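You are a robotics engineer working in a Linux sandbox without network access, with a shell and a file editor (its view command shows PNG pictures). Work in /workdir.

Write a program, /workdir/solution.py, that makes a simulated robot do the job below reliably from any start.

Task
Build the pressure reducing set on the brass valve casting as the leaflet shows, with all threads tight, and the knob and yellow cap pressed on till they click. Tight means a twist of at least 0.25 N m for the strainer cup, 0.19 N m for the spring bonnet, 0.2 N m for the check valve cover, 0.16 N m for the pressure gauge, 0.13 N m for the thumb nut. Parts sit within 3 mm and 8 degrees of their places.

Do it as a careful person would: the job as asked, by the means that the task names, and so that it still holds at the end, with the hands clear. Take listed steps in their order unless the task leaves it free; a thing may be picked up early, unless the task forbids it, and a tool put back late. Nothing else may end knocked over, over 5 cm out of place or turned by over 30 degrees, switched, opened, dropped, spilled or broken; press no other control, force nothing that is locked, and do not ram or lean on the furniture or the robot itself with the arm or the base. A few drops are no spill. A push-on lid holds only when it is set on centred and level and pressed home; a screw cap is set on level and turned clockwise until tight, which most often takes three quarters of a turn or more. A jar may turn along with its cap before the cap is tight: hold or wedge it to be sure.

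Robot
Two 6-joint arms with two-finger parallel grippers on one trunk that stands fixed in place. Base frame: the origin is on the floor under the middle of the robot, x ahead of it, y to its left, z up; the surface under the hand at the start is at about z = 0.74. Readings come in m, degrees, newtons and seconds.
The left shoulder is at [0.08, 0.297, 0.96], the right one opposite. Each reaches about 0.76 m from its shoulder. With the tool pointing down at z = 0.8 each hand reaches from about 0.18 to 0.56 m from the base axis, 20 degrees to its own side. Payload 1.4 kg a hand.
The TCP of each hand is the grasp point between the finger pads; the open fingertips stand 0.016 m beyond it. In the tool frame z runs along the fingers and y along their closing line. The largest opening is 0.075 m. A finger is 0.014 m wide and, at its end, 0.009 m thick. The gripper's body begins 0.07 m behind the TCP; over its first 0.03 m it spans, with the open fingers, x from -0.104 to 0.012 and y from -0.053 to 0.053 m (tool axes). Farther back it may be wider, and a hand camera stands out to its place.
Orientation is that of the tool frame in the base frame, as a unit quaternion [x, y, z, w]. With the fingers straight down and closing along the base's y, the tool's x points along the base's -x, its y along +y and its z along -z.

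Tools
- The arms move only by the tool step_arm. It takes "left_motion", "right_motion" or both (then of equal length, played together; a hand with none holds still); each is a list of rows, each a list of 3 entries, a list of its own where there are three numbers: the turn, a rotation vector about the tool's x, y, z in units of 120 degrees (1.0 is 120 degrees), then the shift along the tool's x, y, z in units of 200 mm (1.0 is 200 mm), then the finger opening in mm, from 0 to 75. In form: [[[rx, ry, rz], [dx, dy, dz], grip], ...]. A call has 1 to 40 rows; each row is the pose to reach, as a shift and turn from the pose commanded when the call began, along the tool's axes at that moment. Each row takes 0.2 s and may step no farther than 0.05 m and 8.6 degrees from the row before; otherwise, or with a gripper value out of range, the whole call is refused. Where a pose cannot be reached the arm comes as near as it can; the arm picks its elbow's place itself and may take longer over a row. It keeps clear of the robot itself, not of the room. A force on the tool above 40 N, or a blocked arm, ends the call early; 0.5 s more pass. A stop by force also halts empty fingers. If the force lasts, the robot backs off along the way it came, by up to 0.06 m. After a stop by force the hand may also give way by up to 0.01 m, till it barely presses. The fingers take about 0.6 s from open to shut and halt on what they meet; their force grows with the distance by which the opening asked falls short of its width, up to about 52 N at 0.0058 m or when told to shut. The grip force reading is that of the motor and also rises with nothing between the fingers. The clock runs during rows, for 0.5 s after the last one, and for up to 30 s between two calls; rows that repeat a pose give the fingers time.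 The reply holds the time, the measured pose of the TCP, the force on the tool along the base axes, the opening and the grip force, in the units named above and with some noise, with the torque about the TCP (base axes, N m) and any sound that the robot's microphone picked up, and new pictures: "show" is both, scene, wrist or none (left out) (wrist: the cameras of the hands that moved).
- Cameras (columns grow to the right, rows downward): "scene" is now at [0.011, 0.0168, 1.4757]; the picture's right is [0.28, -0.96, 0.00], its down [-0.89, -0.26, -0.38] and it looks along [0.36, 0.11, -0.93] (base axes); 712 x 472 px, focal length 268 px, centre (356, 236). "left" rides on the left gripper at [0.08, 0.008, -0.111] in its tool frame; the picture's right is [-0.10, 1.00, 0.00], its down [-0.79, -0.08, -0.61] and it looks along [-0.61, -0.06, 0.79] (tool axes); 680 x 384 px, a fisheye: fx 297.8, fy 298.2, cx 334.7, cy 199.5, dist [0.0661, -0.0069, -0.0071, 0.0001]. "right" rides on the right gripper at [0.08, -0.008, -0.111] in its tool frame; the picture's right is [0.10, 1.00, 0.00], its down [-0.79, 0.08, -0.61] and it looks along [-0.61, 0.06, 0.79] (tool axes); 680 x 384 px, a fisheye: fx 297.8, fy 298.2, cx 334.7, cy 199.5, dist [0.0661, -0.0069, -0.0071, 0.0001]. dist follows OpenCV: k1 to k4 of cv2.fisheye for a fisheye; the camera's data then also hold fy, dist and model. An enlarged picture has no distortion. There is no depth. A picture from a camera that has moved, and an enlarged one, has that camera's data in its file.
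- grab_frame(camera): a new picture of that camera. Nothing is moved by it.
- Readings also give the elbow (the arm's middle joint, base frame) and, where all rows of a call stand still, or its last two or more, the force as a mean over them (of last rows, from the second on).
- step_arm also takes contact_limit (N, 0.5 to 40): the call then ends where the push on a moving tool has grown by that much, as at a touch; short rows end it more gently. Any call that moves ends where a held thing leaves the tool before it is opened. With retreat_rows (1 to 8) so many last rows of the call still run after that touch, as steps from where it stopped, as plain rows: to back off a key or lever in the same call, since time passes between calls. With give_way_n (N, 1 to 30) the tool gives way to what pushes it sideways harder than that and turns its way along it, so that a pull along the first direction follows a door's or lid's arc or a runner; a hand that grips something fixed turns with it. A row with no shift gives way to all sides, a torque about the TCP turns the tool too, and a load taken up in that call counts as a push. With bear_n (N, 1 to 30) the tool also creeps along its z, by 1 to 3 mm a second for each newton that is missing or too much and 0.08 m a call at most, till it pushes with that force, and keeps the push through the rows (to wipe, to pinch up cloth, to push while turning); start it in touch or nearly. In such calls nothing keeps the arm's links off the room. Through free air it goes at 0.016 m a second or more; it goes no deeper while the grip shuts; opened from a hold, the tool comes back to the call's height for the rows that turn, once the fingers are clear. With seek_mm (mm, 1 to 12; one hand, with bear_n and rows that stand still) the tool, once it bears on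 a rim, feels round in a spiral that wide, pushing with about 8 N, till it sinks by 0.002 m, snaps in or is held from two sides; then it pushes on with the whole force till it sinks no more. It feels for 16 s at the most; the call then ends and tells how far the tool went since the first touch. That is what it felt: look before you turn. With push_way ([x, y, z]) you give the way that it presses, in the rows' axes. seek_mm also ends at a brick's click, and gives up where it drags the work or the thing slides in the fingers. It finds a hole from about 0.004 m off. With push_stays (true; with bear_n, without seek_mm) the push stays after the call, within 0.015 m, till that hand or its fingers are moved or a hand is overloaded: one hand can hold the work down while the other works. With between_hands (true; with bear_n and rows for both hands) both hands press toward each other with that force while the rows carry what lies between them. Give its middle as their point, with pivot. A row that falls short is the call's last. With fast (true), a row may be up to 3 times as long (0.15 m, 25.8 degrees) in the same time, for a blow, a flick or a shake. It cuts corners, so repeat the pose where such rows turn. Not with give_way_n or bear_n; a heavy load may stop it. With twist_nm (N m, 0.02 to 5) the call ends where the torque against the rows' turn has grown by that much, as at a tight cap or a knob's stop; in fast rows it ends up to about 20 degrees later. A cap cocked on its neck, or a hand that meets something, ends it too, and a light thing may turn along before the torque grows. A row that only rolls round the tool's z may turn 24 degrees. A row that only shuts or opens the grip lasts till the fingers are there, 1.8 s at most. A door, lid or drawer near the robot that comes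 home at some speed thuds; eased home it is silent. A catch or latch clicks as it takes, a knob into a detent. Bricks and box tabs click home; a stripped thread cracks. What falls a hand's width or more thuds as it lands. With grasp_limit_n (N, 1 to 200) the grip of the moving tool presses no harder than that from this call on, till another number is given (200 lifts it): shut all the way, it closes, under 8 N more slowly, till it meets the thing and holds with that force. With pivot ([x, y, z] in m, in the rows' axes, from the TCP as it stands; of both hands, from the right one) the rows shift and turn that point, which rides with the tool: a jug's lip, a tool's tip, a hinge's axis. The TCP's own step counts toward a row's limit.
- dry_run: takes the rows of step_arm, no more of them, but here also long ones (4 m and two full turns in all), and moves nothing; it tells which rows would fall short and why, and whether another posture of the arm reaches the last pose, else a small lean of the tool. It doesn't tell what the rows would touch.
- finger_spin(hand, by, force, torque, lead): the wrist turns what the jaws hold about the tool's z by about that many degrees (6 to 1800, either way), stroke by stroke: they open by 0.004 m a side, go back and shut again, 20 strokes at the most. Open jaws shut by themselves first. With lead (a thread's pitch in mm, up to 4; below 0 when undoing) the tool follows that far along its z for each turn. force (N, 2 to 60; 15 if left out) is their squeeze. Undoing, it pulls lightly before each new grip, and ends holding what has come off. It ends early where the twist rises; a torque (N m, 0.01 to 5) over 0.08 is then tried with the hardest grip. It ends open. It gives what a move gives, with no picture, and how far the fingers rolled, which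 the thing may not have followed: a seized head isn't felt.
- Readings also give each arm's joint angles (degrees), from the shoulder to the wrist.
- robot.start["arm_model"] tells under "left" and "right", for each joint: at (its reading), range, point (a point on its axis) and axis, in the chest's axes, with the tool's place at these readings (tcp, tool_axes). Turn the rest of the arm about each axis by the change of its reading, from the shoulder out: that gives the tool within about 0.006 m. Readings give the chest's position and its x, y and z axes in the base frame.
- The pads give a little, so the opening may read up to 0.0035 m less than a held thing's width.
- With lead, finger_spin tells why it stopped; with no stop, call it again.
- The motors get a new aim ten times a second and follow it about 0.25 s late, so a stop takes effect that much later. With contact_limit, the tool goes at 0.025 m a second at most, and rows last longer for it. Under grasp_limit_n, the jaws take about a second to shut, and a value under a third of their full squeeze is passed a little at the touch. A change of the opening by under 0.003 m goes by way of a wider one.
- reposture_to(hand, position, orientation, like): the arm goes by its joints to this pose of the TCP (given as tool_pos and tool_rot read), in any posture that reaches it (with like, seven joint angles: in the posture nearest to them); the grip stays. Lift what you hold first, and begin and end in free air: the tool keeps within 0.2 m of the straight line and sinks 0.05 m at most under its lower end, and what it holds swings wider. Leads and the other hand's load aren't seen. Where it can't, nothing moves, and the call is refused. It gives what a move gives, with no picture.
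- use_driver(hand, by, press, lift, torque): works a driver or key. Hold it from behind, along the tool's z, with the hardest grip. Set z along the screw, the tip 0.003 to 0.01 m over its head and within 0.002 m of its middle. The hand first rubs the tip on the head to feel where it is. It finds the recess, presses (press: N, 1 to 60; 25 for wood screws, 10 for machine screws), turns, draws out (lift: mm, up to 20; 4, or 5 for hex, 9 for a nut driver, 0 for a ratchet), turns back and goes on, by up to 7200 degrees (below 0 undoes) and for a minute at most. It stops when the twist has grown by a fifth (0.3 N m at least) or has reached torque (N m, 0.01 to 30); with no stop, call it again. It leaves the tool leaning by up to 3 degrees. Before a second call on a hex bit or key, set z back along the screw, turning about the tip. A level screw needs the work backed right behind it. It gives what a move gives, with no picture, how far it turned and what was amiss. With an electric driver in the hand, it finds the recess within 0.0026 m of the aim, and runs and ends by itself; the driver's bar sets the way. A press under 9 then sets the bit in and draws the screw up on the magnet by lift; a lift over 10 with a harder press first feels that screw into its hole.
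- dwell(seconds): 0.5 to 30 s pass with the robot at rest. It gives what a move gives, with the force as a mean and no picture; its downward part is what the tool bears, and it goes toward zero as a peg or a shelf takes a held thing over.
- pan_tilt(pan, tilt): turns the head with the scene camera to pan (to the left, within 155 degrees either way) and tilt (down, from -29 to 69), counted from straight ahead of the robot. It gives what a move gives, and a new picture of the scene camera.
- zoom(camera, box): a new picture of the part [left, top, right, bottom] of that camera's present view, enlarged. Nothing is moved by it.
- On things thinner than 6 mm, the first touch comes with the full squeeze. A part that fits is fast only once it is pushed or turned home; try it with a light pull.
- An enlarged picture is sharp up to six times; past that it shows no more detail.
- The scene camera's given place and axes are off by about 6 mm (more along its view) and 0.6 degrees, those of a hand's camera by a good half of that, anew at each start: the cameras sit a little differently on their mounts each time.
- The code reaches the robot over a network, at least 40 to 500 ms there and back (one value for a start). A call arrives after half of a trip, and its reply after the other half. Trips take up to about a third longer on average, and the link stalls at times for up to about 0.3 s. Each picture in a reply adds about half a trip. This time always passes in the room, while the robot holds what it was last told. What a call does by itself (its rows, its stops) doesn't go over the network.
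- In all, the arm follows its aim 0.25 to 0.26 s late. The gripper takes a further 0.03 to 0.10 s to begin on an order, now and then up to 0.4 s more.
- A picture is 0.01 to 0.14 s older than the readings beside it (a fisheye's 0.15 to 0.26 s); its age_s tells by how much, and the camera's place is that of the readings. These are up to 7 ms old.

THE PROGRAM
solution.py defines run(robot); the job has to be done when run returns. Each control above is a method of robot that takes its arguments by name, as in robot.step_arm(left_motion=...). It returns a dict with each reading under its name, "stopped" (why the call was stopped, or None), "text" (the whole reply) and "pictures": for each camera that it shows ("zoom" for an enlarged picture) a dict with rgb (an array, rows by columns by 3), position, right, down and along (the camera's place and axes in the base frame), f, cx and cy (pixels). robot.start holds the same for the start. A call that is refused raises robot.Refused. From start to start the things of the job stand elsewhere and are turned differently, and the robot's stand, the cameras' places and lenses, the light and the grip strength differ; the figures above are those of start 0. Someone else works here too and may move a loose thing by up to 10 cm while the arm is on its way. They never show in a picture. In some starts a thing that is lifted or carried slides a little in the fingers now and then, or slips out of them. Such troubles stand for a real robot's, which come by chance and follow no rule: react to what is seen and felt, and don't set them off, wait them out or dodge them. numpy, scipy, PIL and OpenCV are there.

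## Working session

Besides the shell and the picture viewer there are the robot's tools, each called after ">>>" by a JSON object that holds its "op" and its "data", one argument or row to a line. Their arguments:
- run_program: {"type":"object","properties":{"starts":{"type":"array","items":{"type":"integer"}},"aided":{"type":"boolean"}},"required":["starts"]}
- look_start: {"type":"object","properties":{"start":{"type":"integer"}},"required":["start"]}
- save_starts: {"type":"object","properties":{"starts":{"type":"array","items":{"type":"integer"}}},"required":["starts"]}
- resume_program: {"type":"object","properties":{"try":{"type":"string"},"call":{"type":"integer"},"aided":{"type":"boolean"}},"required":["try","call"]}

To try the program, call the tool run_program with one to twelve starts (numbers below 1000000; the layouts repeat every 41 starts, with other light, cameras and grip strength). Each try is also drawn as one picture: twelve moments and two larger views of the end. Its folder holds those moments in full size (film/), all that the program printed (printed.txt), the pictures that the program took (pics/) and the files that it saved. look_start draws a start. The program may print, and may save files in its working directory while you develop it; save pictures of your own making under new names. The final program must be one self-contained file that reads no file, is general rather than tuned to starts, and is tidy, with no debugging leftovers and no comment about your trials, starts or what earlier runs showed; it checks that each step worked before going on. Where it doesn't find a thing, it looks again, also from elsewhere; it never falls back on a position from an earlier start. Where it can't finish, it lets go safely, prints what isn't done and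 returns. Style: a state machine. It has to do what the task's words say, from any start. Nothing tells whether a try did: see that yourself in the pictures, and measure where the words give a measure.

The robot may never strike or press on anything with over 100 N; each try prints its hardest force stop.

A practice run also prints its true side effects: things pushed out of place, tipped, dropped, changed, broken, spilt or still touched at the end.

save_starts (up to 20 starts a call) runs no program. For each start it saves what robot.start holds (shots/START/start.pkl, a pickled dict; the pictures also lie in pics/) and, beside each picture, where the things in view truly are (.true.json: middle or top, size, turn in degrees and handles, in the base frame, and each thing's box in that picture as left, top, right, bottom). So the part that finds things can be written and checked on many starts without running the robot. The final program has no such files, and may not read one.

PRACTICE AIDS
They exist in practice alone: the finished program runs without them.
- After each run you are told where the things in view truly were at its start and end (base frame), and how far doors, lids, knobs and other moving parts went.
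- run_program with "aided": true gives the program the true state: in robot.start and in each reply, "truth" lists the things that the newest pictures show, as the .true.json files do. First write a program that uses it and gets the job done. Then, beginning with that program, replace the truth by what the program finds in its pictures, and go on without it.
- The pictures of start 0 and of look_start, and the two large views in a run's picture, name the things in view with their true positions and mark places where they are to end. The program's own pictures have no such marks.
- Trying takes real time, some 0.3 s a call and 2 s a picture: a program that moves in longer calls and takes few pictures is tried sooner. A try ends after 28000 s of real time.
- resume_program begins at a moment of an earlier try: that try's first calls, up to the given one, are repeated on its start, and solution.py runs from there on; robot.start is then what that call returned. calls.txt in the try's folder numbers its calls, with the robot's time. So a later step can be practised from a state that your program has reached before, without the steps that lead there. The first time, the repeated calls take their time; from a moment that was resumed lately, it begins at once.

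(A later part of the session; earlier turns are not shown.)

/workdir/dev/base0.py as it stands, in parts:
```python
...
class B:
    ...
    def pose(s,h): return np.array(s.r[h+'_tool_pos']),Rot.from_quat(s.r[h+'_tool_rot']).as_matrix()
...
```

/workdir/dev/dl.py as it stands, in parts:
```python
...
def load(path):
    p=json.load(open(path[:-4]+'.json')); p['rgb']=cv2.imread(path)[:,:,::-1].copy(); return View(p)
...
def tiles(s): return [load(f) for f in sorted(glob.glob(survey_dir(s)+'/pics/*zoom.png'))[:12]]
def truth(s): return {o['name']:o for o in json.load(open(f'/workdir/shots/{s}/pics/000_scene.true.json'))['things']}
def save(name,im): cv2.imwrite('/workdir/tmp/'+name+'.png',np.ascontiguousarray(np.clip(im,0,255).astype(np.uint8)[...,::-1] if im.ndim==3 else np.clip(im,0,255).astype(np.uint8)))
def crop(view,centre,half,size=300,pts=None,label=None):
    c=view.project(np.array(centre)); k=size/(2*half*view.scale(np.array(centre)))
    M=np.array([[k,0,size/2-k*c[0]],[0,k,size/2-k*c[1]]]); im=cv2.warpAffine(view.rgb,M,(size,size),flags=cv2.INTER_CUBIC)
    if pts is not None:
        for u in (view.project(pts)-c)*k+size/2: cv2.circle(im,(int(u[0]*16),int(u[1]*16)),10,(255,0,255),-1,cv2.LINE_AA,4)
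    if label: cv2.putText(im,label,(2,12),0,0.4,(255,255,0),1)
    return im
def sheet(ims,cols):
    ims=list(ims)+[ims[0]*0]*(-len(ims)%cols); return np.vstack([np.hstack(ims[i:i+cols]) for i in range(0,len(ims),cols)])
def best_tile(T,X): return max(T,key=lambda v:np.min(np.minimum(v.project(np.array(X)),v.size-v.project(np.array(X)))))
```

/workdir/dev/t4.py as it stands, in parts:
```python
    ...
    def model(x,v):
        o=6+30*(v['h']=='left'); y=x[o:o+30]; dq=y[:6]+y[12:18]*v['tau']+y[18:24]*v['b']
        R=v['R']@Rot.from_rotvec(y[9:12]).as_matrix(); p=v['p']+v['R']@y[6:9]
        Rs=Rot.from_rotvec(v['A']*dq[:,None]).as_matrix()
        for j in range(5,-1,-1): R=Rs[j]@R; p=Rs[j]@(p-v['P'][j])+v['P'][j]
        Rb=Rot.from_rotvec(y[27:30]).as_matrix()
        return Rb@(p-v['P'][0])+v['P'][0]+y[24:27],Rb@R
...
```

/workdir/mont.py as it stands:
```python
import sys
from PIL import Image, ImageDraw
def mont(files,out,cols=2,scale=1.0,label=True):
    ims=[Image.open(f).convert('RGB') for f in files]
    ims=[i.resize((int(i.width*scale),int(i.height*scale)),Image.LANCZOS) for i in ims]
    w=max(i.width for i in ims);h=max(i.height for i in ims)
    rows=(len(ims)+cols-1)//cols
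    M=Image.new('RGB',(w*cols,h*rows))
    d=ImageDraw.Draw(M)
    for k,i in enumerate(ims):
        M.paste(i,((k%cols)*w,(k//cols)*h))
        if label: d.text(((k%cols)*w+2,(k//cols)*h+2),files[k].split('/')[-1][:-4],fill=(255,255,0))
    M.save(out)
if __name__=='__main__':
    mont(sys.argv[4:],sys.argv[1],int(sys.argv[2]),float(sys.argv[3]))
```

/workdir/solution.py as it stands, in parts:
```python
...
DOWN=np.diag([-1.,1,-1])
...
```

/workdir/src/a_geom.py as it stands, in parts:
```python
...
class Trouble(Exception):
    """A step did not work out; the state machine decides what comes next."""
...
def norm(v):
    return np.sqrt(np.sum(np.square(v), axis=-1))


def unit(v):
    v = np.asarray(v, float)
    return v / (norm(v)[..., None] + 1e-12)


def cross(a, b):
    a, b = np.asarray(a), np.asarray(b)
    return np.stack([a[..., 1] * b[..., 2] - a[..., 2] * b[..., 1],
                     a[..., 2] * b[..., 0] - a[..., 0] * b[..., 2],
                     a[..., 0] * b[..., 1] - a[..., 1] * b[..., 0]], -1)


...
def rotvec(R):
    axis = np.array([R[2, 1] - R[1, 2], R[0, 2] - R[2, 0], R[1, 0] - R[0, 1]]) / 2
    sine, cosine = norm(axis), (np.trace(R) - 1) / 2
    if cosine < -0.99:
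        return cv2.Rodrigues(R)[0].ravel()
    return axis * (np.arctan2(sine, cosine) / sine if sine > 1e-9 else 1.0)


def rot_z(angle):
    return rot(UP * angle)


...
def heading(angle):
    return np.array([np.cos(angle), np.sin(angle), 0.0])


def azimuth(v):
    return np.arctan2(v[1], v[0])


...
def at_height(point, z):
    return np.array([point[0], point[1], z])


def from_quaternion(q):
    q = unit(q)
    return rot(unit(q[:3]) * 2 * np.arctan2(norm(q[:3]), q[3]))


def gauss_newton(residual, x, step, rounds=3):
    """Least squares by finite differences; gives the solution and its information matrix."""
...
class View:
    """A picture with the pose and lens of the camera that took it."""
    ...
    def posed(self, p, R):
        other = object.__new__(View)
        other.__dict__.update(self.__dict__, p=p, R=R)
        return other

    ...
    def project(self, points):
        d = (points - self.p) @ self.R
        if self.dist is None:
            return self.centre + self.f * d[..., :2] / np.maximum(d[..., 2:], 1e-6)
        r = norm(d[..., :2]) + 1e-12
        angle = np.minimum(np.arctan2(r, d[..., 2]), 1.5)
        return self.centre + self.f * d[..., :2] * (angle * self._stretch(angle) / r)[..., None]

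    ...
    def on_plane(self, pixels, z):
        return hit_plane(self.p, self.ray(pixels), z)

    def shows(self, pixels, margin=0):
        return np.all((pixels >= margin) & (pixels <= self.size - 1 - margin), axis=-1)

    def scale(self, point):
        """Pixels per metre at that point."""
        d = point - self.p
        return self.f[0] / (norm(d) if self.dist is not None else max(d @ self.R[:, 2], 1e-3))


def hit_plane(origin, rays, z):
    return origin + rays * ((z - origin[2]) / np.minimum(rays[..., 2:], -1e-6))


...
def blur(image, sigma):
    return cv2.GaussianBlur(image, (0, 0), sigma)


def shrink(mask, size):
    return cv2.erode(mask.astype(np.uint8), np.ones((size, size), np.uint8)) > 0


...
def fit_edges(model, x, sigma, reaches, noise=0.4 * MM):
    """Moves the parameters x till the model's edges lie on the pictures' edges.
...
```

View /workdir/tmp/a.png

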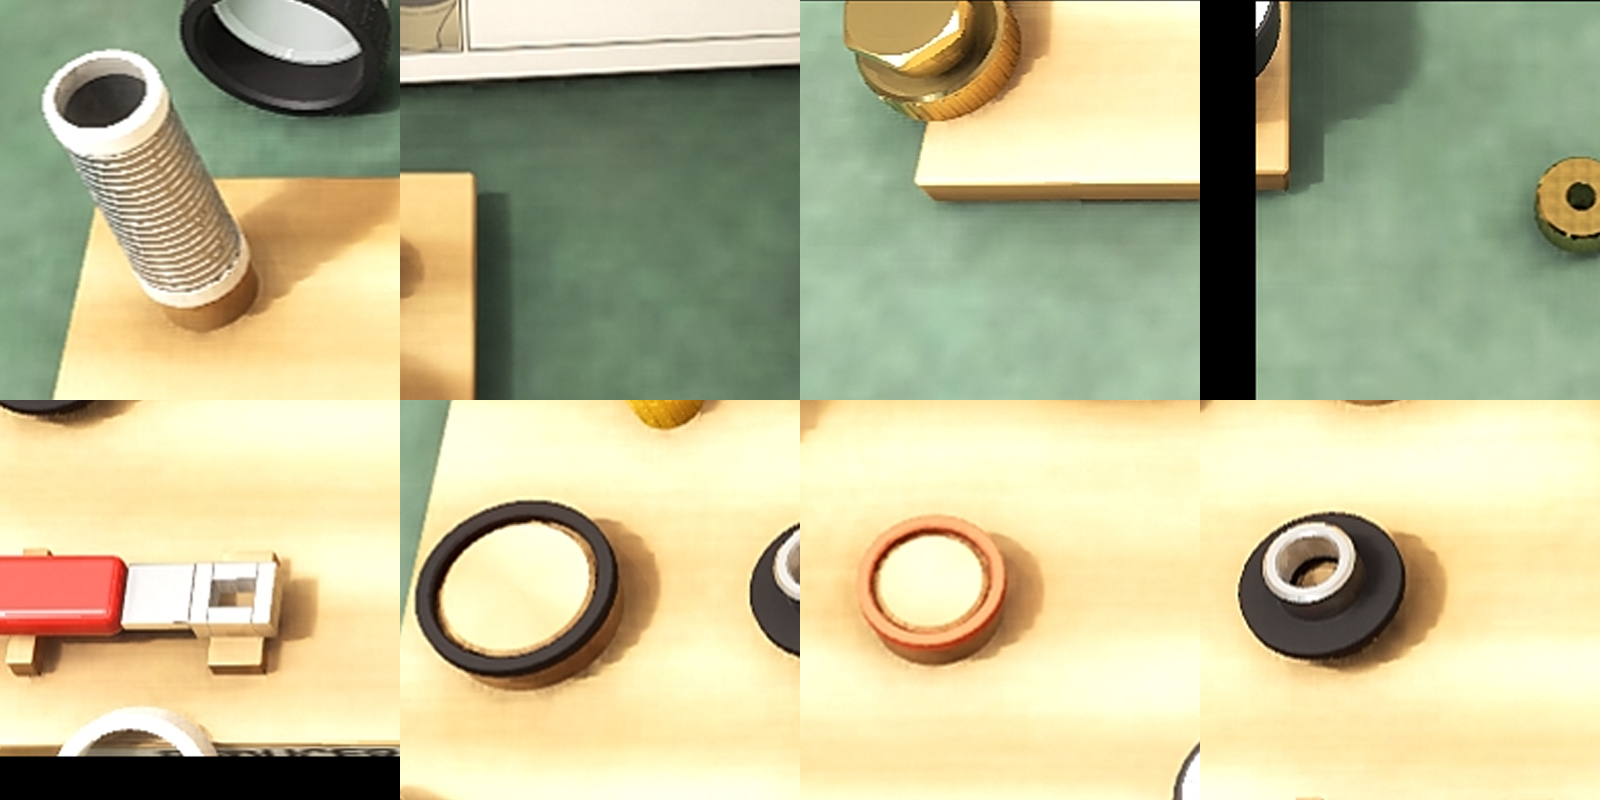

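```bash
cd /workdir/src; cat > b_bench.py <<'EOF'


# ---------------------------------------------------------------- the bench as the head camera sees it

BOARD_SIZE = np.array([0.26, 0.34])
BOARD_Z = 0.754
MAP_ORIGIN = np.array([0.10, -0.70])
MAP_SHAPE = (720, 1400)


def plane_grid(origin, shape, step, z):
    x, y = (np.arange(n, dtype=np.float32) * step + o for n, o in zip(shape, origin))
    return np.stack([*np.meshgrid(x, y, indexing="ij"), np.full(shape, z, np.float32)], -1)


def warp(image, view, grid):
    pixels = view.project(grid).astype(np.float32)
    return cv2.remap(image, pixels, None, cv2.INTER_LINEAR)


def mat_mask(rgb):
    r, g, b = np.moveaxis(blur(rgb, 1).astype(np.float32) + 1, -1, 0)
    return (g > 1.07 * r) & (g < 1.9 * r) & (g > 0.95 * b) & (g < 1.6 * b) & (g > 22)


def wood_mask(rgb):
    r, g, b = np.moveaxis(blur(rgb, 1).astype(np.float32) + 1, -1, 0)
    return (r > 0.995 * g) & (r > 1.22 * b) & (r < 1.7 * g) & (r > 70)


class Board:
    """The kit board, whose known size also tells the head camera's height and tilt."""

    def __init__(self, centre, yaw):
        self.centre, self.yaw = at_height(centre, BOARD_Z), yaw

    def to_world(self, local):
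        return self.centre + np.asarray(local) @ rot_z(self.yaw).T

    def outside(self, points):
        """Distance beyond the board's outline; negative over the board."""
        local = (points - self.centre) @ rot_z(self.yaw)
        return np.max(np.abs(local[..., :2]) - BOARD_SIZE / 2, axis=-1)

    def floor(self, points):
        return np.where(self.outside(points) < 0, BOARD_Z, TABLE_Z)


def outline_board(tiles):
    """The board's rough place: where a rectangle of its size holds most wood."""
    step = 2 * MM
    grid = plane_grid(MAP_ORIGIN, np.array(MAP_SHAPE) // 2, step, BOARD_Z)
    vote = np.zeros(grid.shape[:2], np.float32)
    for view in tiles:
        vote += warp(wood_mask(view.rgb).astype(np.float32) - mat_mask(view.rgb), view, grid)
    vote = np.clip(vote, -1, 1)
    middle = (vote.shape[1] / 2, vote.shape[0] / 2)
    best = (-np.inf,)
    for degrees in np.arange(-12, 12.5, 1.5):
        turn = cv2.getRotationMatrix2D(middle, -degrees, 1)
        turned = cv2.warpAffine(vote, turn, vote.shape[::-1])
        inner, outer = (np.round(BOARD_SIZE[::-1] / step).astype(int) + k for k in (0, 8))
        score = (2 * cv2.boxFilter(turned, -1, tuple(inner), normalize=False)
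                 - cv2.boxFilter(turned, -1, tuple(outer), normalize=False))
        _, top, _, where = cv2.minMaxLoc(score)
        if top > best[0]:
            column, row = cv2.invertAffineTransform(turn) @ [*where, 1]
            best = (top, MAP_ORIGIN + step * np.array([row, column]), degrees * DEG)
    if best[0] < 0.4 * np.prod(BOARD_SIZE / step):
        raise Trouble("the kit board was not found")
    return Board(*best[1:])


def fit_board(tiles):
    """Gives the board and the correction (rise, turn) of the head camera's pose."""
    rough = outline_board(tiles)
    eye = rot_z(-rough.yaw) @ (tiles[0].p - rough.centre)
    points, tangents = [], []
    for axis, sign in itertools.product((0, 1), (-1, 1)):
        line = np.zeros((70, 3))
        line[:, axis] = sign * BOARD_SIZE[axis] / 2
        line[:, 1 - axis] = np.linspace(-0.48, 0.48, 70) * BOARD_SIZE[1 - axis]
        if sign * (eye[axis] - line[0, axis]) > 0:
            line[:, 2] = TABLE_Z - BOARD_Z
        points.append(line)
        tangents.append(np.tile(np.eye(3)[1 - axis], (70, 1)))
    points, tangents = np.concatenate(points), np.concatenate(tangents)
    entries = []
    for view in tiles:
        seen = view.shows(view.project(rough.to_world(points)), 25)
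        rgb = view.rgb.astype(np.float32) + 4
        warmth = np.clip(110 + 600 * np.log(rgb[..., :1] / rgb[..., 1:2]), 0, 120)
        warm = view.posed(view.p, view.R)
        warm.rgb, warm.cache = np.repeat(warmth, 3, 2), {}

        def place(x, warm=warm, local=points[seen]):
            board = Board(rough.centre[:2] + x[:2], rough.yaw + x[2])
            return warm.posed(warm.p + UP * x[3], rot([x[4], x[5], 0]) @ warm.R), board.to_world(local)

        entries.append((place, tangents[seen] @ rot_z(rough.yaw).T, None))
    x, share, _ = fit_edges(lambda x: entries, np.zeros(6), [0.03, 0.03, 0.05, 0.01, 0.01, 0.01],
                            np.array([8, 5, 3, 2, 1.2, 1.0]) * MM)
    if share < 0.35:
        raise Trouble("the kit board's edges were not found")
    return Board(rough.centre[:2] + x[:2], rough.yaw + x[2]), x[3], rot([x[4], x[5], 0])


def mat_texture(view, grid):
    """The fine mottling of the bench mat on a 1 mm grid, and where the mat is seen."""
    if "mottle" not in view.cache:
        light = np.log(view.rgb.astype(np.float32) @ np.float32([0.3, 0.55, 0.15]) + 4)
        view.cache["mottle"] = np.dstack([blur(light, 0.6), shrink(mat_mask(view.rgb), 5)])
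    light, seen = np.moveaxis(warp(view.cache["mottle"], view, grid), -1, 0)
    seen = (seen > 0.99).astype(np.float32)
    fine, wide = (blur(light * seen, s) / (blur(seen, s) + 1e-4) for s in (1.3, 5))
    return np.clip(fine - wide, -0.05, 0.05) * seen, seen


class MatMap:
    """The mat's mottling, by which a hand camera tells where it truly is."""

    def __init__(self, tiles):
        self.grid = plane_grid(MAP_ORIGIN, MAP_SHAPE, MM, TABLE_Z)
        self.texture = np.zeros(MAP_SHAPE, np.float32)
        self.weight = np.zeros(MAP_SHAPE, np.float32)
        for view in tiles:
            self.add(view)

    def add(self, view):
        corners = view.on_plane(view.size * np.array([[0, 0], [0, 1], [1, 0], [1, 1]]), TABLE_Z)
        part = self.window(corners.min(0), corners.max(0))
        if min(self.weight[part].shape) < 10:
            return
        texture, seen = mat_texture(view, self.grid[part])
        del view.cache["mottle"]
        weight = np.minimum(cv2.distanceTransform(seen.astype(np.uint8), cv2.DIST_L2, 3), 20)
        weight = np.maximum(weight - 2, 0)
        total = self.weight[part] + weight
        self.texture[part] = (self.texture[part] * self.weight[part] + texture * weight) / (total + 1e-6)
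        self.weight[part] = total

    @staticmethod
    def window(low, high):
        first, last = (np.clip((p[:2] - MAP_ORIGIN) / MM, 0, MAP_SHAPE).astype(int) for p in (low, high))
        return slice(first[0], last[0]), slice(first[1], last[1])

    def match(self, view, search, half=16):
        """Patches of the mat: where the view's pose puts them, and where they are."""
        middle = view.on_plane([340, 130], TABLE_Z)
        span = np.clip(1.3 * (view.p[2] - TABLE_Z), 0.2, 0.32)
        part = self.window(middle - span, middle + span)
        grid = self.grid[part]
        if min(grid.shape[:2]) < 50:
            return np.zeros((2, 0, 3))
        texture, seen = mat_texture(view, grid)
        seen = shrink(seen, 5).astype(np.float32)
        texture *= seen
        full = cv2.blur(seen, (2 * half + 1,) * 2) > 0.7
        pitch = int(np.clip(np.sqrt(full.sum() / (60 if search > 10 else 160)), 9, 40))
        pairs, wide = [], half + search
        for i, j in np.argwhere(full[half:-half:pitch, half:-half:pitch]) * pitch + half:
            a, b = i + part[0].start, j + part[1].start
            if min(a, b) < wide or a + wide >= MAP_SHAPE[0] or b + wide >= MAP_SHAPE[1]:
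                continue
            score = cv2.matchTemplate(self.texture[a - wide:a + wide + 1, b - wide:b + wide + 1],
                                      texture[i - half:i + half + 1, j - half:j + half + 1],
                                      cv2.TM_CCOEFF_NORMED)
            _, top, _, (x, y) = cv2.minMaxLoc(score)
            if top < 0.5 or not (0 < x < 2 * search and 0 < y < 2 * search):
                continue
            dx, dy = (0.5 * (lo - hi) / (lo - 2 * top + hi - 1e-9)
                      for lo, hi in (score[y, x - 1:x + 2:2], score[y - 1:y + 2:2, x]))
            pairs.append((grid[i, j], grid[i, j] + MM * np.array([y + dy - search, x + dx - search, 0])))
        return np.array(pairs, float).reshape(-1, 2, 3).transpose(1, 0, 2)

    def locate(self, view, searches):
        """The view at its true pose and the information on that pose (shift, turn), or None."""
        for search in searches:
            seen, true = self.match(view, search)
            if len(seen) < 10:
                return None
            rays = seen - view.p
            slant = np.clip(0.2 / norm(rays), 0.4, 1.0)
            gaps = (true - seen)[:, :2]
            support = np.sum(norm(gaps[:, None] - gaps) < 0.25 * search * MM, axis=1)
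            x = np.r_[gaps[support.argmax()], 0, 0, 0, 0]

            def miss(x):
                return (hit_plane(view.p + x[:3], rays @ rot(x[3:]).T, TABLE_Z) - true)[:, :2]

            for width in np.array([0.3, 0.2, 0.1, 0.06]) * search * MM + 0.4 * MM:
                weight = slant / (1 + (norm(miss(x)) / width) ** 2) / (0.7 * MM)
                x, info = gauss_newton(
                    lambda x: np.r_[(miss(x) * weight[:, None]).ravel(), x / 0.05], x, np.full(6, 1e-5), 1)
            view = view.posed(view.p + x[:3], rot(x[3:]) @ view.R)
        good = norm(miss(x)) < 1.0 * MM
        return (view, info) if good.sum() >= max(10, 0.5 * len(good)) else None
EOF
cd ../dev; python3 - <<'EOF'
from dl import *
for s in range(20):
    T=tiles(s);t=truth(s); m=np.array(t['strainer mesh']['centre']); t0=time.time()
    b,rise,R=fit_board(T)
    print(s,(b.centre-m)[:2]*1000,round(b.yaw/DEG,2),'rise',round(rise*1000,1),rotvec(R)/DEG,round(time.time()-t0,2))
EOF
```

```text
0 [-125.68 -143.58] -0.15 rise 11.8 [1.11 1.9  0.  ] 1.1
1 [-111.47 -132.66] 0.14 rise 18.8 [-0.81  1.68  0.  ] 0.93
2 [-123.6  -122.99] -0.31 rise -2.0 [1.43 2.09 0.  ] 0.94
3 [-117.   -118.34] 0.42 rise -5.1 [0.93 0.85 0.  ] 0.8
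4 [-109.82 -123.71] -0.04 rise 4.8 [1.44 0.4  0.  ] 0.87
5 [ -90.14 -145.71] 0.38 rise -11.0 [-0.77 -0.54  0.  ] 0.81
6 [-114.05 -126.21] -0.4 rise -9.7 [1.59 1.47 0.  ] 1.08
7 [-115.87 -134.15] 0.48 rise 8.9 [0.05 1.69 0.  ] 1.51
8 [-113.68 -135.29] 0.65 rise 6.2 [-0.21  1.08  0.  ] 1.39
9 [-118.21 -136.12] -0.45 rise 6.3 [0.86 1.1  0.  ] 1.54
10 [-120.58 -139.79] 0.41 rise 7.5 [-0.25  1.3   0.  ] 1.31
11 [-120.06 -132.71] -0.66 rise 4.7 [1.15 1.36 0.  ] 1.2
12 [ -92.   -139.78] 0.22 rise -6.3 [-0.6   0.16  0.  ] 1.33
13 [-123.5  -130.73] 0.6 rise 13.2 [-0.37  1.64  0.  ] 1.26
14 [-119.06 -136.75] -0.19 rise 4.8 [0.13 0.57 0.  ] 1.4
15 [-114.18 -145.84] -0.64 rise 9.1 [0.29 0.94 0.  ] 1.11
16 [-119.06 -125.97] 0.08 rise 1.7 [0.76 0.79 0.  ] 1.27
17 [-119.89 -156.37] -0.46 rise 4.9 [0.11 1.62 0.  ] 1.46
18 [-111.36 -129.74] -0.43 rise -2.4 [1.1  0.28 0.  ] 1.25
19 [-115.64 -135.56] -0.53 rise 18.5 [0.51 1.19 0.  ] 1.3
```

```bash
cd /workdir/dev; python3 - <<'EOF'
import dl
from dl import *
for size in ((0.26,0.34),(0.264,0.34),(0.264,0.344)):
  dl.BOARD_SIZE[:]=size; A=[]
  for s in range(20):
    T=tiles(s);t=truth(s); m=np.array(t['strainer mesh']['centre'])
    b,rise,R=fit_board(T)
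    A.append(np.r_[(b.centre-m)[:2]*1000,b.yaw/DEG,rise*1000,rotvec(R)[:2]/DEG])
  print(size,np.mean(A,0),np.std(A,0))
T=[v.posed(v.p+UP*rise,R@v.R) for v in T]
ims=[]
for sx,sy in ((1,1),(1,-1),(-1,1),(-1,-1)):
    X=b.to_world([sx*size[0]/2,sy*size[1]/2,0]); pts=np.array([b.to_world([sx*(size[0]/2-k*.002*(j==0)),sy*(size[1]/2-k*.002*(j==1)),z]) for k in range(8) for j in (0,1) for z in (0,-0.014)])
    ims.append(crop(best_tile(T,X),X,0.015,350,pts))
save('a',sheet(ims,4))
EOF
```

```text
(0.26, 0.34) [-114.74 -134.6    -0.04    4.25    0.42    1.08] [8.92 8.88 0.42 8.17 0.75 0.64]
(0.264, 0.34) [ -99.02 -140.08    0.19   -0.27   -0.02   -0.04] [3.38 6.18 0.37 4.99 0.45 0.38]
(0.264, 0.344) [-107.68 -134.31    0.02   11.06    0.31    0.86] [5.65 8.45 0.39 5.65 0.64 0.61]
```

View /workdir/tmp/a.png

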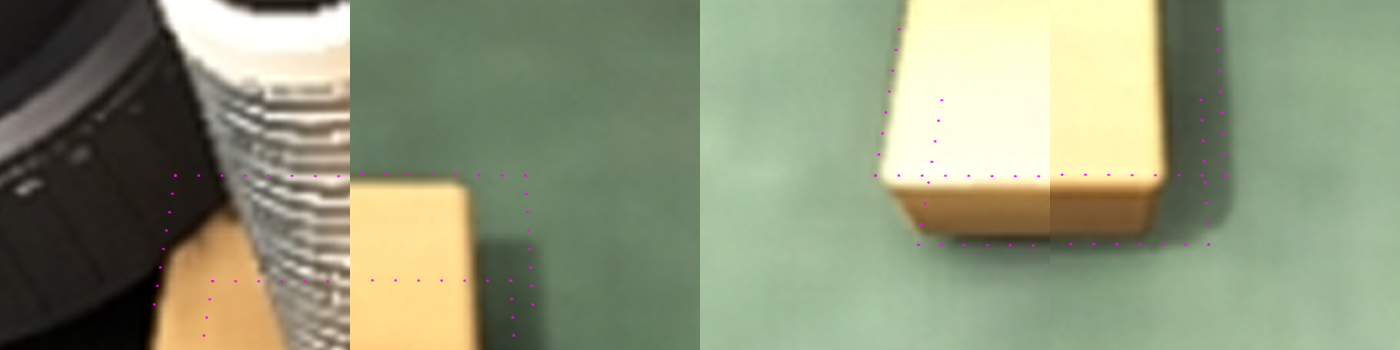

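```bash
cd /workdir/src; sed -i 's/BOARD_SIZE = np.array(\[0.26, 0.34\])/BOARD_SIZE = np.array([0.264, 0.34])/; s/np.array(\[8, 5, 3, 2, 1.2, 1.0\]) \* MM/np.array([12, 8, 5, 3, 2, 1.2, 1.0]) * MM/' b_bench.py
cat > c_arm.py <<'EOF'


# ---------------------------------------------------------------- the arms

SIDE = {"left": 1, "right": -1}
SHOULDER_Z, SHOULDER_OUT = 0.96, 0.02
UPPER_ARM, FOREARM, FOREARM_BEND = 0.264, np.hypot(0.245, 0.06), np.arctan2(0.06, 0.245)
WRIST_LINK, HAND_LINK, HAND_OFFSET = 0.0739, 0.1664, 0.044
JOINT_LOW = np.array([-140, -88, 2, -88, -88, -118]) * DEG
JOINT_HIGH = np.array([140, 118, 175, 88, 88, 118]) * DEG
FRICTION_LAG = np.array([0.27, 0.80, 0.70, 0.50, 0.35, 0.40]) * DEG
JOINT_PLAY = 0.25 * DEG
OPEN = 75.0


def base_of(hand):
    return np.array([0.06, 0.3 * SIDE[hand], SHOULDER_Z])


def forward(hand, q):
    """The tool's pose at these joint angles, and the places of elbow, wrist and hand."""
    out, side = heading(q[0]), heading(q[0] + np.pi / 2)

    def link(angle):
        return np.sin(angle) * out + np.cos(angle) * UP

    pitch = q[1] + q[2] + q[3]
    elbow = base_of(hand) + SHOULDER_OUT * out + UPPER_ARM * link(q[1])
    wrist = elbow + FOREARM * link(q[1] + q[2] - FOREARM_BEND)
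    centre = wrist + WRIST_LINK * link(pitch)
    z = np.cos(q[4]) * link(pitch) + np.sin(q[4]) * side
    back = link(pitch + np.pi / 2)
    x = np.cos(q[5]) * back + np.sin(q[5]) * cross(z, back)
    return centre + HAND_LINK * z + HAND_OFFSET * x, np.array([x, cross(z, x), z]).T, (elbow, wrist, centre)


def inverse(hand, p, R):
    """Joint angles for tool poses (arrays allowed); NaN where the arm is too short."""
    x, z = R[..., :, 0], R[..., :, 2]
    centre = p - HAND_LINK * z - HAND_OFFSET * x - base_of(hand)
    yaw = np.arctan2(centre[..., 1], centre[..., 0])
    out = np.stack([np.cos(yaw), np.sin(yaw), 0 * yaw], -1)
    pitch = np.arctan2(np.sum(z * out, -1), z[..., 2]) % (2 * np.pi)
    lean = np.arcsin(np.clip(np.sum(z * cross(UP, out), -1), -1, 1))
    back = np.cos(pitch)[..., None] * out - np.sin(pitch)[..., None] * UP
    roll = np.arctan2(np.sum(x * cross(z, back), -1), np.sum(x * back, -1))
    far = norm(centre[..., :2]) - SHOULDER_OUT - WRIST_LINK * np.sin(pitch)
    high = centre[..., 2] - WRIST_LINK * np.cos(pitch)
    cosine = (far ** 2 + high ** 2 - UPPER_ARM ** 2 - FOREARM ** 2) / (2 * UPPER_ARM * FOREARM)
    bend = np.arccos(np.where(np.abs(cosine) <= 1, cosine, np.nan))
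    shoulder = np.arctan2(far, high) - np.arctan2(FOREARM * np.sin(bend), UPPER_ARM + FOREARM * np.cos(bend))
    elbow = bend + FOREARM_BEND
    return np.stack([yaw, shoulder, elbow, pitch - shoulder - elbow, lean, roll], -1)


def joint_room(q):
    """The least angle left to any joint's limit or to the stretched arm; negative beyond."""
    room = np.minimum(np.min(np.minimum(q - JOINT_LOW, JOINT_HIGH - q), -1),
                      (q[..., 2] - FOREARM_BEND - 12 * DEG) / 3)
    return np.where(np.isnan(room), -1.0, room)


class ArmModel:
    """Learns where the hand truly is from what the motors read.

    Its parameters are joint offsets, flex under weight, play, and the mounts of base and hand.
    """

    SIGMA = np.r_[[0.03] * 6, [0.003] * 4, [0.002] * 6, [0.012, 0.012, 0.004], [0.008] * 3,
                  [0.002] * 3, [0.005] * 3]
    PLAY_GUESS = np.array([-0.06, -0.1, -0.08, -0.17, -0.07, -0.05]) * DEG

    def __init__(self, hand):
        self.hand = hand
        self.x = np.zeros(len(self.SIGMA))
        self.x[10:16] = self.PLAY_GUESS
        self.info = np.diag(self.SIGMA ** -2.0)
        self.nudge = None

    def weight_torques(self, q):
        p, R, (elbow, wrist, centre) = forward(self.hand, q)
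        out, shoulder = heading(q[0]), base_of(self.hand)
        masses = [((shoulder + elbow) / 2, 1.2), ((elbow + wrist) / 2, 1.0), (centre, 0.4),
                  (centre + 0.07 * R[:, 2], 0.8)]
        torques = [sum(9.8 * m * (c - joint) @ out for c, m in masses[k:])
                   for k, joint in enumerate((shoulder, elbow, wrist))]
        return np.array(torques + [-0.55 * np.sin(q[4])])

    def predict(self, x, q, play, torques):
        bent = q + x[:6] + x[10:16] * play
        bent[1:5] += x[6:10] * torques
        p, R, _ = forward(self.hand, bent)
        base, tilt = base_of(self.hand), rot(x[19:22])
        return base + x[16:19] + tilt @ (p + R @ x[22:25] - base), tilt @ R @ rot(x[25:28])

    def pose(self, q, play):
        p, R = self.predict(self.x, q, play, self.weight_torques(q))
        if self.nudge is None:
            return p, R
        where, shift, turn = self.nudge
        near = np.exp(-(norm(q - where) / 0.7) ** 2)
        return p + near * shift, rot(near * turn) @ R

    def joints(self, p, R, play):
        """The motor angles that put the hand truly at this pose."""
        aim_p, aim_R = p, R
        q = inverse(self.hand, p, R)
        for _ in range(4):
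            if np.isnan(q).any():
                q = inverse(self.hand, aim_p - 0.03 * unit(at_height(p - base_of(self.hand), 0)), aim_R)
                if np.isnan(q).any():
                    return q
            read_p, read_R, _ = forward(self.hand, q)
            true_p, true_R = self.pose(q, play)
            aim_p, aim_R = read_p + p - true_p, read_R @ true_R.T @ R
            q = inverse(self.hand, aim_p, aim_R)
        return q

    def learn(self, q, play, p, R, covariance):
        """Takes in a measured pose of the hand; covariance is that of its (shift, turn)."""
        torques, old = self.weight_torques(q), self.x

        def miss(x):
            model_p, model_R = self.predict(x, q, play, torques)
            return np.r_[p - model_p, rotvec(R @ model_R.T)]

        scatter = np.diag(np.r_[[0.6 * MM] * 3, [0.1 * DEG] * 3] ** 2)
        whiten = np.linalg.cholesky(np.linalg.inv(covariance + scatter)).T
        prior = np.linalg.cholesky(self.info).T
        self.x, self.info = gauss_newton(lambda x: np.r_[whiten @ miss(x), prior @ (x - old)],
                                         old, np.full(len(old), 1e-6))
        rest = scatter @ np.linalg.solve(covariance + scatter, miss(self.x))
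        self.nudge = (q, rest[:3], rest[3:])


class Arm:
    """One arm, moved in true coordinates."""

    def __init__(self, robot, hand):
        self.robot, self.hand = robot, hand
        self.model = ArmModel(hand)
        self.play = np.zeros(6)
        self.grip = OPEN
        self.q = None
        self.read(robot.start)
        self.lag = np.zeros(6)
        camera = View(robot.start["pictures"][hand])
        p, R, _ = forward(hand, self.q)
        self.mount_p, self.mount_R = R.T @ (camera.p - p), R.T @ camera.R
        self.mount_shift = np.zeros(3)

    def read(self, reply):
        def value(name):
            return np.array(reply[f"{self.hand}_{name}"], float)

        q = inverse(self.hand, value("tool_pos"), from_quaternion(value("tool_rot")))
        if np.isnan(q).any():
            q = self.q
        if self.q is not None:
            self.play = np.clip(self.play + (q - self.q) / JOINT_PLAY * 2, -1, 1)
        self.q, self.reply = q, reply
        self.force, self.torque = value("contact_force"), value("torque")
        self.width = float(value("grip_width")) / MM

    @property
    def pose(self):
        return self.model.pose(self.q, self.play)

    def solve(self, p, R):
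        q = self.model.joints(p, R, self.play)
        q = self.model.joints(p, R, np.clip(self.play + np.nan_to_num(q - self.q) / JOINT_PLAY * 2, -1, 1))
        if joint_room(q) < 0:
            raise Trouble(f"the {self.hand} arm cannot reach there")
        return q

    def send(self, commands, grips=None, **options):
        """Plays motor commands, one a row, and keeps track of how far the joints trail them."""
        p0, R0, _ = forward(self.hand, self.q + self.lag)
        grips = [self.grip] * len(commands) if grips is None else grips
        rows = []
        for q, grip in zip(commands, grips):
            p, R, _ = forward(self.hand, q)
            rows.append([(rotvec(R0.T @ R) / (120 * DEG)).tolist(), (R0.T @ (p - p0) / 0.2).tolist(),
                         float(np.clip(grip, 0, OPEN))])
        reply = self.robot.step_arm(**{self.hand + "_motion": rows}, **options)
        self.grip = grips[-1]
        self.read(reply)
        self.lag = commands[-1] - self.q
        return reply

    def relax(self, limit=1.5):
        """In free air the joints trail their command by no more than their friction allows."""
        self.lag = np.clip(self.lag, -limit * FRICTION_LAG, limit * FRICTION_LAG)

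    def lead(self, path):
        """Commands that lead a joint path by the friction, so that the joints follow it."""
        commands, last, lag = [], self.q, self.lag
        for q in path:
            step = q - last
            moving = np.abs(step) > 0.03 * DEG
            lag = np.where(moving, np.sign(step) * np.maximum(FRICTION_LAG, np.sign(step) * lag), lag)
            commands.append(q + lag)
            last = np.where(moving, q, last)
        return commands

    def split(self, commands, shift, turn):
        """Adds rows where a step would be too long."""
        rows, last = [], self.q + self.lag
        for q in commands:
            for count in itertools.count(1):
                steps = [last + (q - last) * k / count for k in range(count + 1)]
                poses = [forward(self.hand, s) for s in steps]
                if all(norm(b[0] - a[0]) <= shift and norm(rotvec(b[1] @ a[1].T)) <= turn
                       for a, b in zip(poses, poses[1:])):
                    break
            rows += steps[1:]
            last = q
        return rows

    def play_path(self, path, fast=False, grip=None, **options):
        """Follows a joint path; gives the last reply, which tells of any stop."""
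        reach = 2.2 if fast else 1.0
        rows = self.split(self.lead(path), 0.046 * reach, 8.2 * DEG * reach)
        if grip is not None:
            self.grip = grip
        if fast:
            rows.append(rows[-1])
            options["fast"] = True
        for first in range(0, len(rows), 40):
            reply = self.send(rows[first:first + 40], **options)
            if reply["stopped"]:
                break
        self.relax()
        return reply

    def line(self, p, R, step):
        """The joint path of a straight move."""
        p0, R0 = self.pose
        turn = rotvec(R @ R0.T)
        count = int(max(1, np.ceil(norm(p - p0) / step), np.ceil(norm(turn) / (7 * DEG))))
        return [self.solve(p0 + (p - p0) * k / count, rot(turn * k / count) @ R0) for k in range(1, count + 1)]

    def move(self, p, R, step=0.03, **options):
        return self.play_path(self.line(p, R, step), **options)

    def settle(self, p, R, within=0.4 * MM, tries=5):
        """Creeps to a pose in free air; gives the distance left."""
        for _ in range(tries):
            now_p, now_R = self.pose
            if norm((p - now_p) * [1, 1, 0.5]) < within and norm(rotvec(R @ now_R.T)) < 0.4 * DEG:
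                break
            self.play_path([self.solve(p, R)])
        return norm(p - self.pose[0])

    def place_camera(self, view):
        """Gives a picture just taken by this hand's camera its true pose."""
        read_p, read_R, _ = forward(self.hand, self.q)
        p, R = self.pose
        carry = R @ read_R.T
        return view.posed(p + carry @ (view.p - read_p) + R @ self.mount_shift, carry @ view.R)

    def learn(self, guess, view, info):
        """Takes in a picture whose pose was guessed as one thing and found to be another."""
        p, R = self.pose
        turn = view.R @ guess.R.T
        lever = turn @ (p - guess.p)
        carry = np.eye(6)
        carry[:3, 3:] = cross(np.eye(3), lever).T
        self.model.learn(self.q, self.play, view.p + lever, turn @ R, carry @ np.linalg.inv(info) @ carry.T)
EOF
cd ../dev; python3 - <<'EOF'
from dl import *
am,log=pickle.load(open('../runs/006_start2/log.pkl','rb'))
for name,k,r in log[15:]:
    if name=='step_arm':
        h='left' if 'left_motion' in k else 'right'
        p=np.array(r[h+'_tool_pos']);R=from_quaternion(r[h+'_tool_rot']); q=inverse(h,p,R); p2,R2,_=forward(h,q)
        print(h,q/DEG,r[h+'_joint angles'],norm(p2-p)<1e-9,norm(rotvec(R2@R.T))<1e-9)
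EOF
python3 /workdir/mont.py ../tmp/a.png 2 1 $(ls ../runs/006_start2/pics/*zoom.png | tail -2) $(ls ../runs/006_start3/pics/*zoom.png | tail -2)
```

```text
right [-16.24  23.82  89.52  66.81   0.31 -36.39] [-16.2, 23.9, 0.0, 89.5, 66.9, 89.8, -36.3] True True
right [-6.27 18.89 97.07 64.91  0.01 53.73] [-6.2, 18.8, 0.0, 97.1, 64.9, 90.0, 53.8] True True
right [  7.24  15.84 100.61  63.9   -0.57 -61.73] [7.2, 15.8, 0.0, 100.6, 63.9, 90.6, -61.8] True True
right [  8.28  10.44 108.95  30.61  -3.24   5.98] [8.3, 10.5, 0.0, 109.0, 30.6, 93.3, 6.0] True True
right [ 26.09  28.96  85.26  76.96 -21.77  28.95] [26.1, 28.9, 0.0, 85.4, 76.8, 111.7, 28.9] True True
right [44.38 31.15 78.54 70.94 -1.23  0.18] [44.4, 31.1, 0.0, 78.5, 70.9, 91.2, 0.1] True True
left [16.22 23.62 90.   66.79 -0.31 36.39] [-16.2, 23.7, 0.0, 89.8, 66.9, 89.7, -36.4] True True
left [  6.43  18.76  98.18  64.7    0.04 -53.48] [-6.4, 18.7, 0.0, 98.3, 64.6, 90.1, 53.5] True True
left [ -7.28  15.92 100.27  64.01   0.62  61.94] [7.2, 15.9, 0.0, 100.3, 64.0, 90.6, -62.0] True True
left [ -8.15  10.67 108.67  30.99   3.06  -6.51] [8.2, 10.7, 0.0, 108.7, 31.0, 93.1, 6.6] True True
left [-26.46  28.86  85.58  76.81  22.15 -29.14] [26.4, 28.9, 0.0, 85.6, 76.8, 112.1, 29.1] True True
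left [-43.93  30.65  79.19  70.54   0.96   0.59] [44.0, 30.7, 0.0, 79.2, 70.6, 91.0, -0.6] True True
```

View /workdir/tmp/a.png

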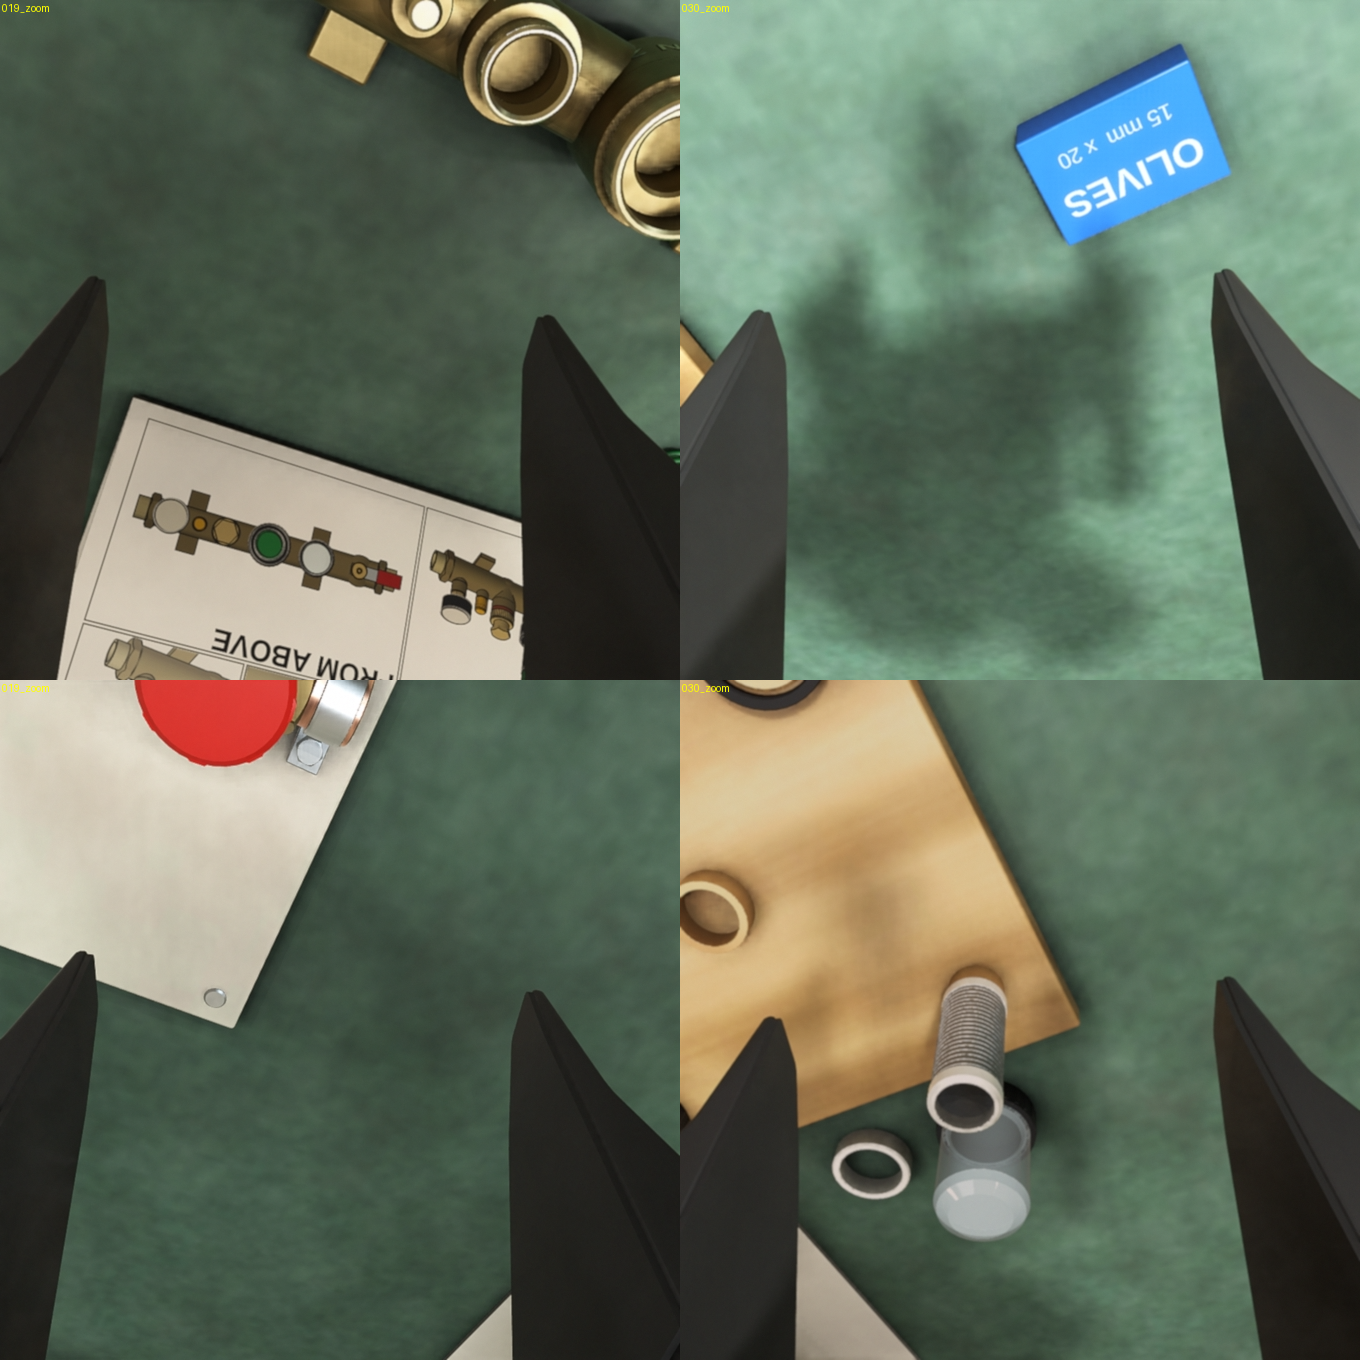

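```bash
cd /workdir/src; cat > h_rig.py <<'EOF'


# ---------------------------------------------------------------- cameras and arms together

def tool_down(yaw):
    return rot_z(yaw) @ DOWN


class Rig:
    """The robot with its cameras, calibrated against the bench."""

    def __init__(self, robot):
        self.robot = robot
        self.arms = {hand: Arm(robot, hand) for hand in SIDE}
        self.rise, self.tilt = 0.0, np.eye(3)
        self.overview = self.board = self.mat = None

    def park(self, hand):
        self.arms[hand].play_path([inverse(hand, np.array([0.1, 0.6 * SIDE[hand], 1.0]),
                                           tool_down(60 * DEG * SIDE[hand]))], fast=True)

    def head_zoom(self, point):
        centre = self.overview.project(point)
        half = self.overview.size / 12
        centre = np.clip(centre, half, self.overview.size - half)
        reply = self.robot.zoom(camera="scene", box=np.r_[centre - half, centre + half].tolist())
        view = View(reply["pictures"]["zoom"])
        return view.posed(view.p + UP * self.rise, self.tilt @ view.R)

    def survey(self):
        for hand in SIDE:
            self.park(hand)
        self.overview = View(self.robot.pan_tilt(pan=0, tilt=62)["pictures"]["scene"])
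        tiles = [self.head_zoom(np.array([x, y, 0.76])) for x in (0.25, 0.43, 0.62)
                 for y in (0.40, 0.14, -0.12, -0.38)]
        self.board, self.rise, self.tilt = fit_board(tiles)
        tiles = [v.posed(v.p + UP * self.rise, self.tilt @ v.R) for v in tiles]
        self.mat = MatMap(tiles)
        return tiles

    def hand_view(self, hand, searches=(5, 3)):
        """A wide picture from a hand, which also refines what is known of that hand's pose."""
        arm = self.arms[hand]
        raw = View(self.robot.grab_frame(camera=hand)["pictures"][hand])
        guess = arm.place_camera(raw)
        located = self.mat.locate(guess, searches)
        if located:
            arm.learn(guess, *located)
        return arm.place_camera(raw), bool(located)

    def hand_zoom(self, hand, wide, point, half):
        """An enlarged picture round a point; wide is any wide view from the hand's present pose."""
        centre = wide.project(point)
        size = max(half * wide.scale(point), 57)
        centre = np.clip(centre, size, wide.size - size)
        reply = self.robot.zoom(camera=hand, box=np.r_[centre - size, centre + size].tolist())
        return self.arms[hand].place_camera(View(reply["pictures"]["zoom"]))

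    def calibrate(self, hand):
        arm, side, found = self.arms[hand], SIDE[hand], 0
        for x, y, z, yaw, pitch in ((0.38, 0.40, 0.94, 0, 0), (0.36, 0.36, 0.93, 70, 0),
                                    (0.38, 0.30, 0.93, -70, 0), (0.44, 0.30, 0.94, 0, -25),
                                    (0.33, 0.08, 0.93, -40, 0)):
            R = rot_z(yaw * side * DEG) @ rot([0, pitch * DEG, 0]) @ DOWN
            arm.play_path([arm.solve(np.array([x, y * side, z]), R)], fast=True)
            found += self.hand_view(hand, (36, 8, 3) if found < 3 else (14, 5, 3))[1]
        return found
EOF
cd /workdir; cat > build.py <<'EOF'
"""build.py [dev files...]: src/* (+ dev additions) -> solution.py"""
import glob,sys
parts=sorted(glob.glob('/workdir/src/[a-z]_*.py'))+sys.argv[1:]
open('/workdir/solution.py','w').write(''.join(open(f).read() for f in parts))
compile(open('/workdir/solution.py').read(),'solution.py','exec')
EOF
cat > dev/x_close.py <<'EOF'

import pickle, time
np.set_printoptions(precision=2,suppress=True,linewidth=200)
def keep(store,name,v):
    cv2.imwrite(name+'.png',v.rgb[:,:,::-1]); store[name]=dict(position=v.p,right=v.R[:,0],down=v.R[:,1],along=v.R[:,2],f=v.f[0],fy=v.f[1],cx=v.centre[0],cy=v.centre[1],**({} if v.dist is None else dict(dist=v.dist,model='fisheye')))
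def look(arm,X,dist,elev,az):
    d=np.cos(elev)*heading(az)-np.sin(elev)*UP
    R=rot_z(az)@rot([0,-(52.5*DEG-elev),0])@DOWN
    p=X-dist*d-R@arm.mount_p
    return p,R
def run(robot):
    rig=Rig(robot); tiles=rig.survey(); S={}
    T={o['name']:np.array(o['centre']) for o in robot.start['truth']}
    off=rig.board.centre-(T['strainer mesh']-[0.1,0.14,0]); off[2]=0; print('off',off*1000)
    T={k:v+off for k,v in T.items()}; S['T']=T
    T['gauge']=tiles[6].on_plane(best(tiles,[0.365,-0.075]),0.76) if 0 else np.array([0.362,-0.078,0.761])+off
    T['nut']=np.array([0.548,-0.09,0.747])+off
    c=T.pop('valve casting'); u=heading(86*DEG)
    for k,s in enumerate((-0.11,-0.045,0.01,0.06,0.115)): T[f'cast{k}']=at_height(c+s*u,0.79)
    for hand in ('left','right'):
        arm=rig.arms[hand]; print(hand,rig.calibrate(hand),arm.model.x[:6]/DEG)
        for n,X in sorted(T.items(),key=lambda kv:kv[1][1]):
            if (X[1]>0.03)!=(hand=='left'): continue
            az=azimuth(X-base_of(hand))
            for j,(el,da,dist) in enumerate(((30,0,0.30),(75,0,0.25)) if n.startswith('cast') else ((30,0,0.30),)):
                try:
                    p,R=look(arm,X,dist,el*DEG,az+da*DEG)
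                    try: q=arm.solve(p,R)
                    except Trouble:
                        p,R=look(arm,X,dist,45*DEG if el<50 else 62*DEG,az+da*DEG); q=arm.solve(p,R)
                    arm.play_path([q],fast=True)
                except Trouble as e: print(n,e); continue
                e0=(arm.pose[0]-p)*1000; errs=[]
                for i in range(3 if n.startswith('c') else 0):
                    arm.play_path([arm.solve(p,R)]); errs.append((arm.pose[0]-p)*1000)
                b=arm.pose; w,ok=rig.hand_view(hand); a=arm.pose
                print(n,ok,'learn',(a[0]-b[0])*1000,rotvec(a[1]@b[1].T)/DEG,'move',e0,*errs)
                keep(S,n.replace(' ','_')+str(j),rig.hand_zoom(hand,w,X,0.045))
        rig.park(hand)
    L,Rr=rig.arms['left'],rig.arms['right']; X=np.array([0.33,-0.15,0.9])
    Rr.play_path([Rr.solve(X,tool_down(0))],fast=True)
    p,R=look(L,X+[0,0,0.12],0.47,0,-90*DEG); L.play_path([L.solve(p,R)],fast=True)
    for j,(yaw,g) in enumerate(((0,75),(90,75),(90,20),(-45,40))):
        Rr.play_path([Rr.solve(X,tool_down(yaw*DEG))]*4,grip=g)
        w,ok=rig.hand_view('left'); keep(S,f'gw{j}',w); keep(S,f'gz{j}',rig.hand_zoom('left',w,X+[0,0,0.03],0.06)); S[f'gp{j}']=Rr.pose
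        keep(S,f'gs{j}',rig.head_zoom(X+[0,0,0.05]))
    pickle.dump(S,open('S.pkl','wb'))
EOF
python3 build.py dev/x_close.py
```

```text
(no output)
```

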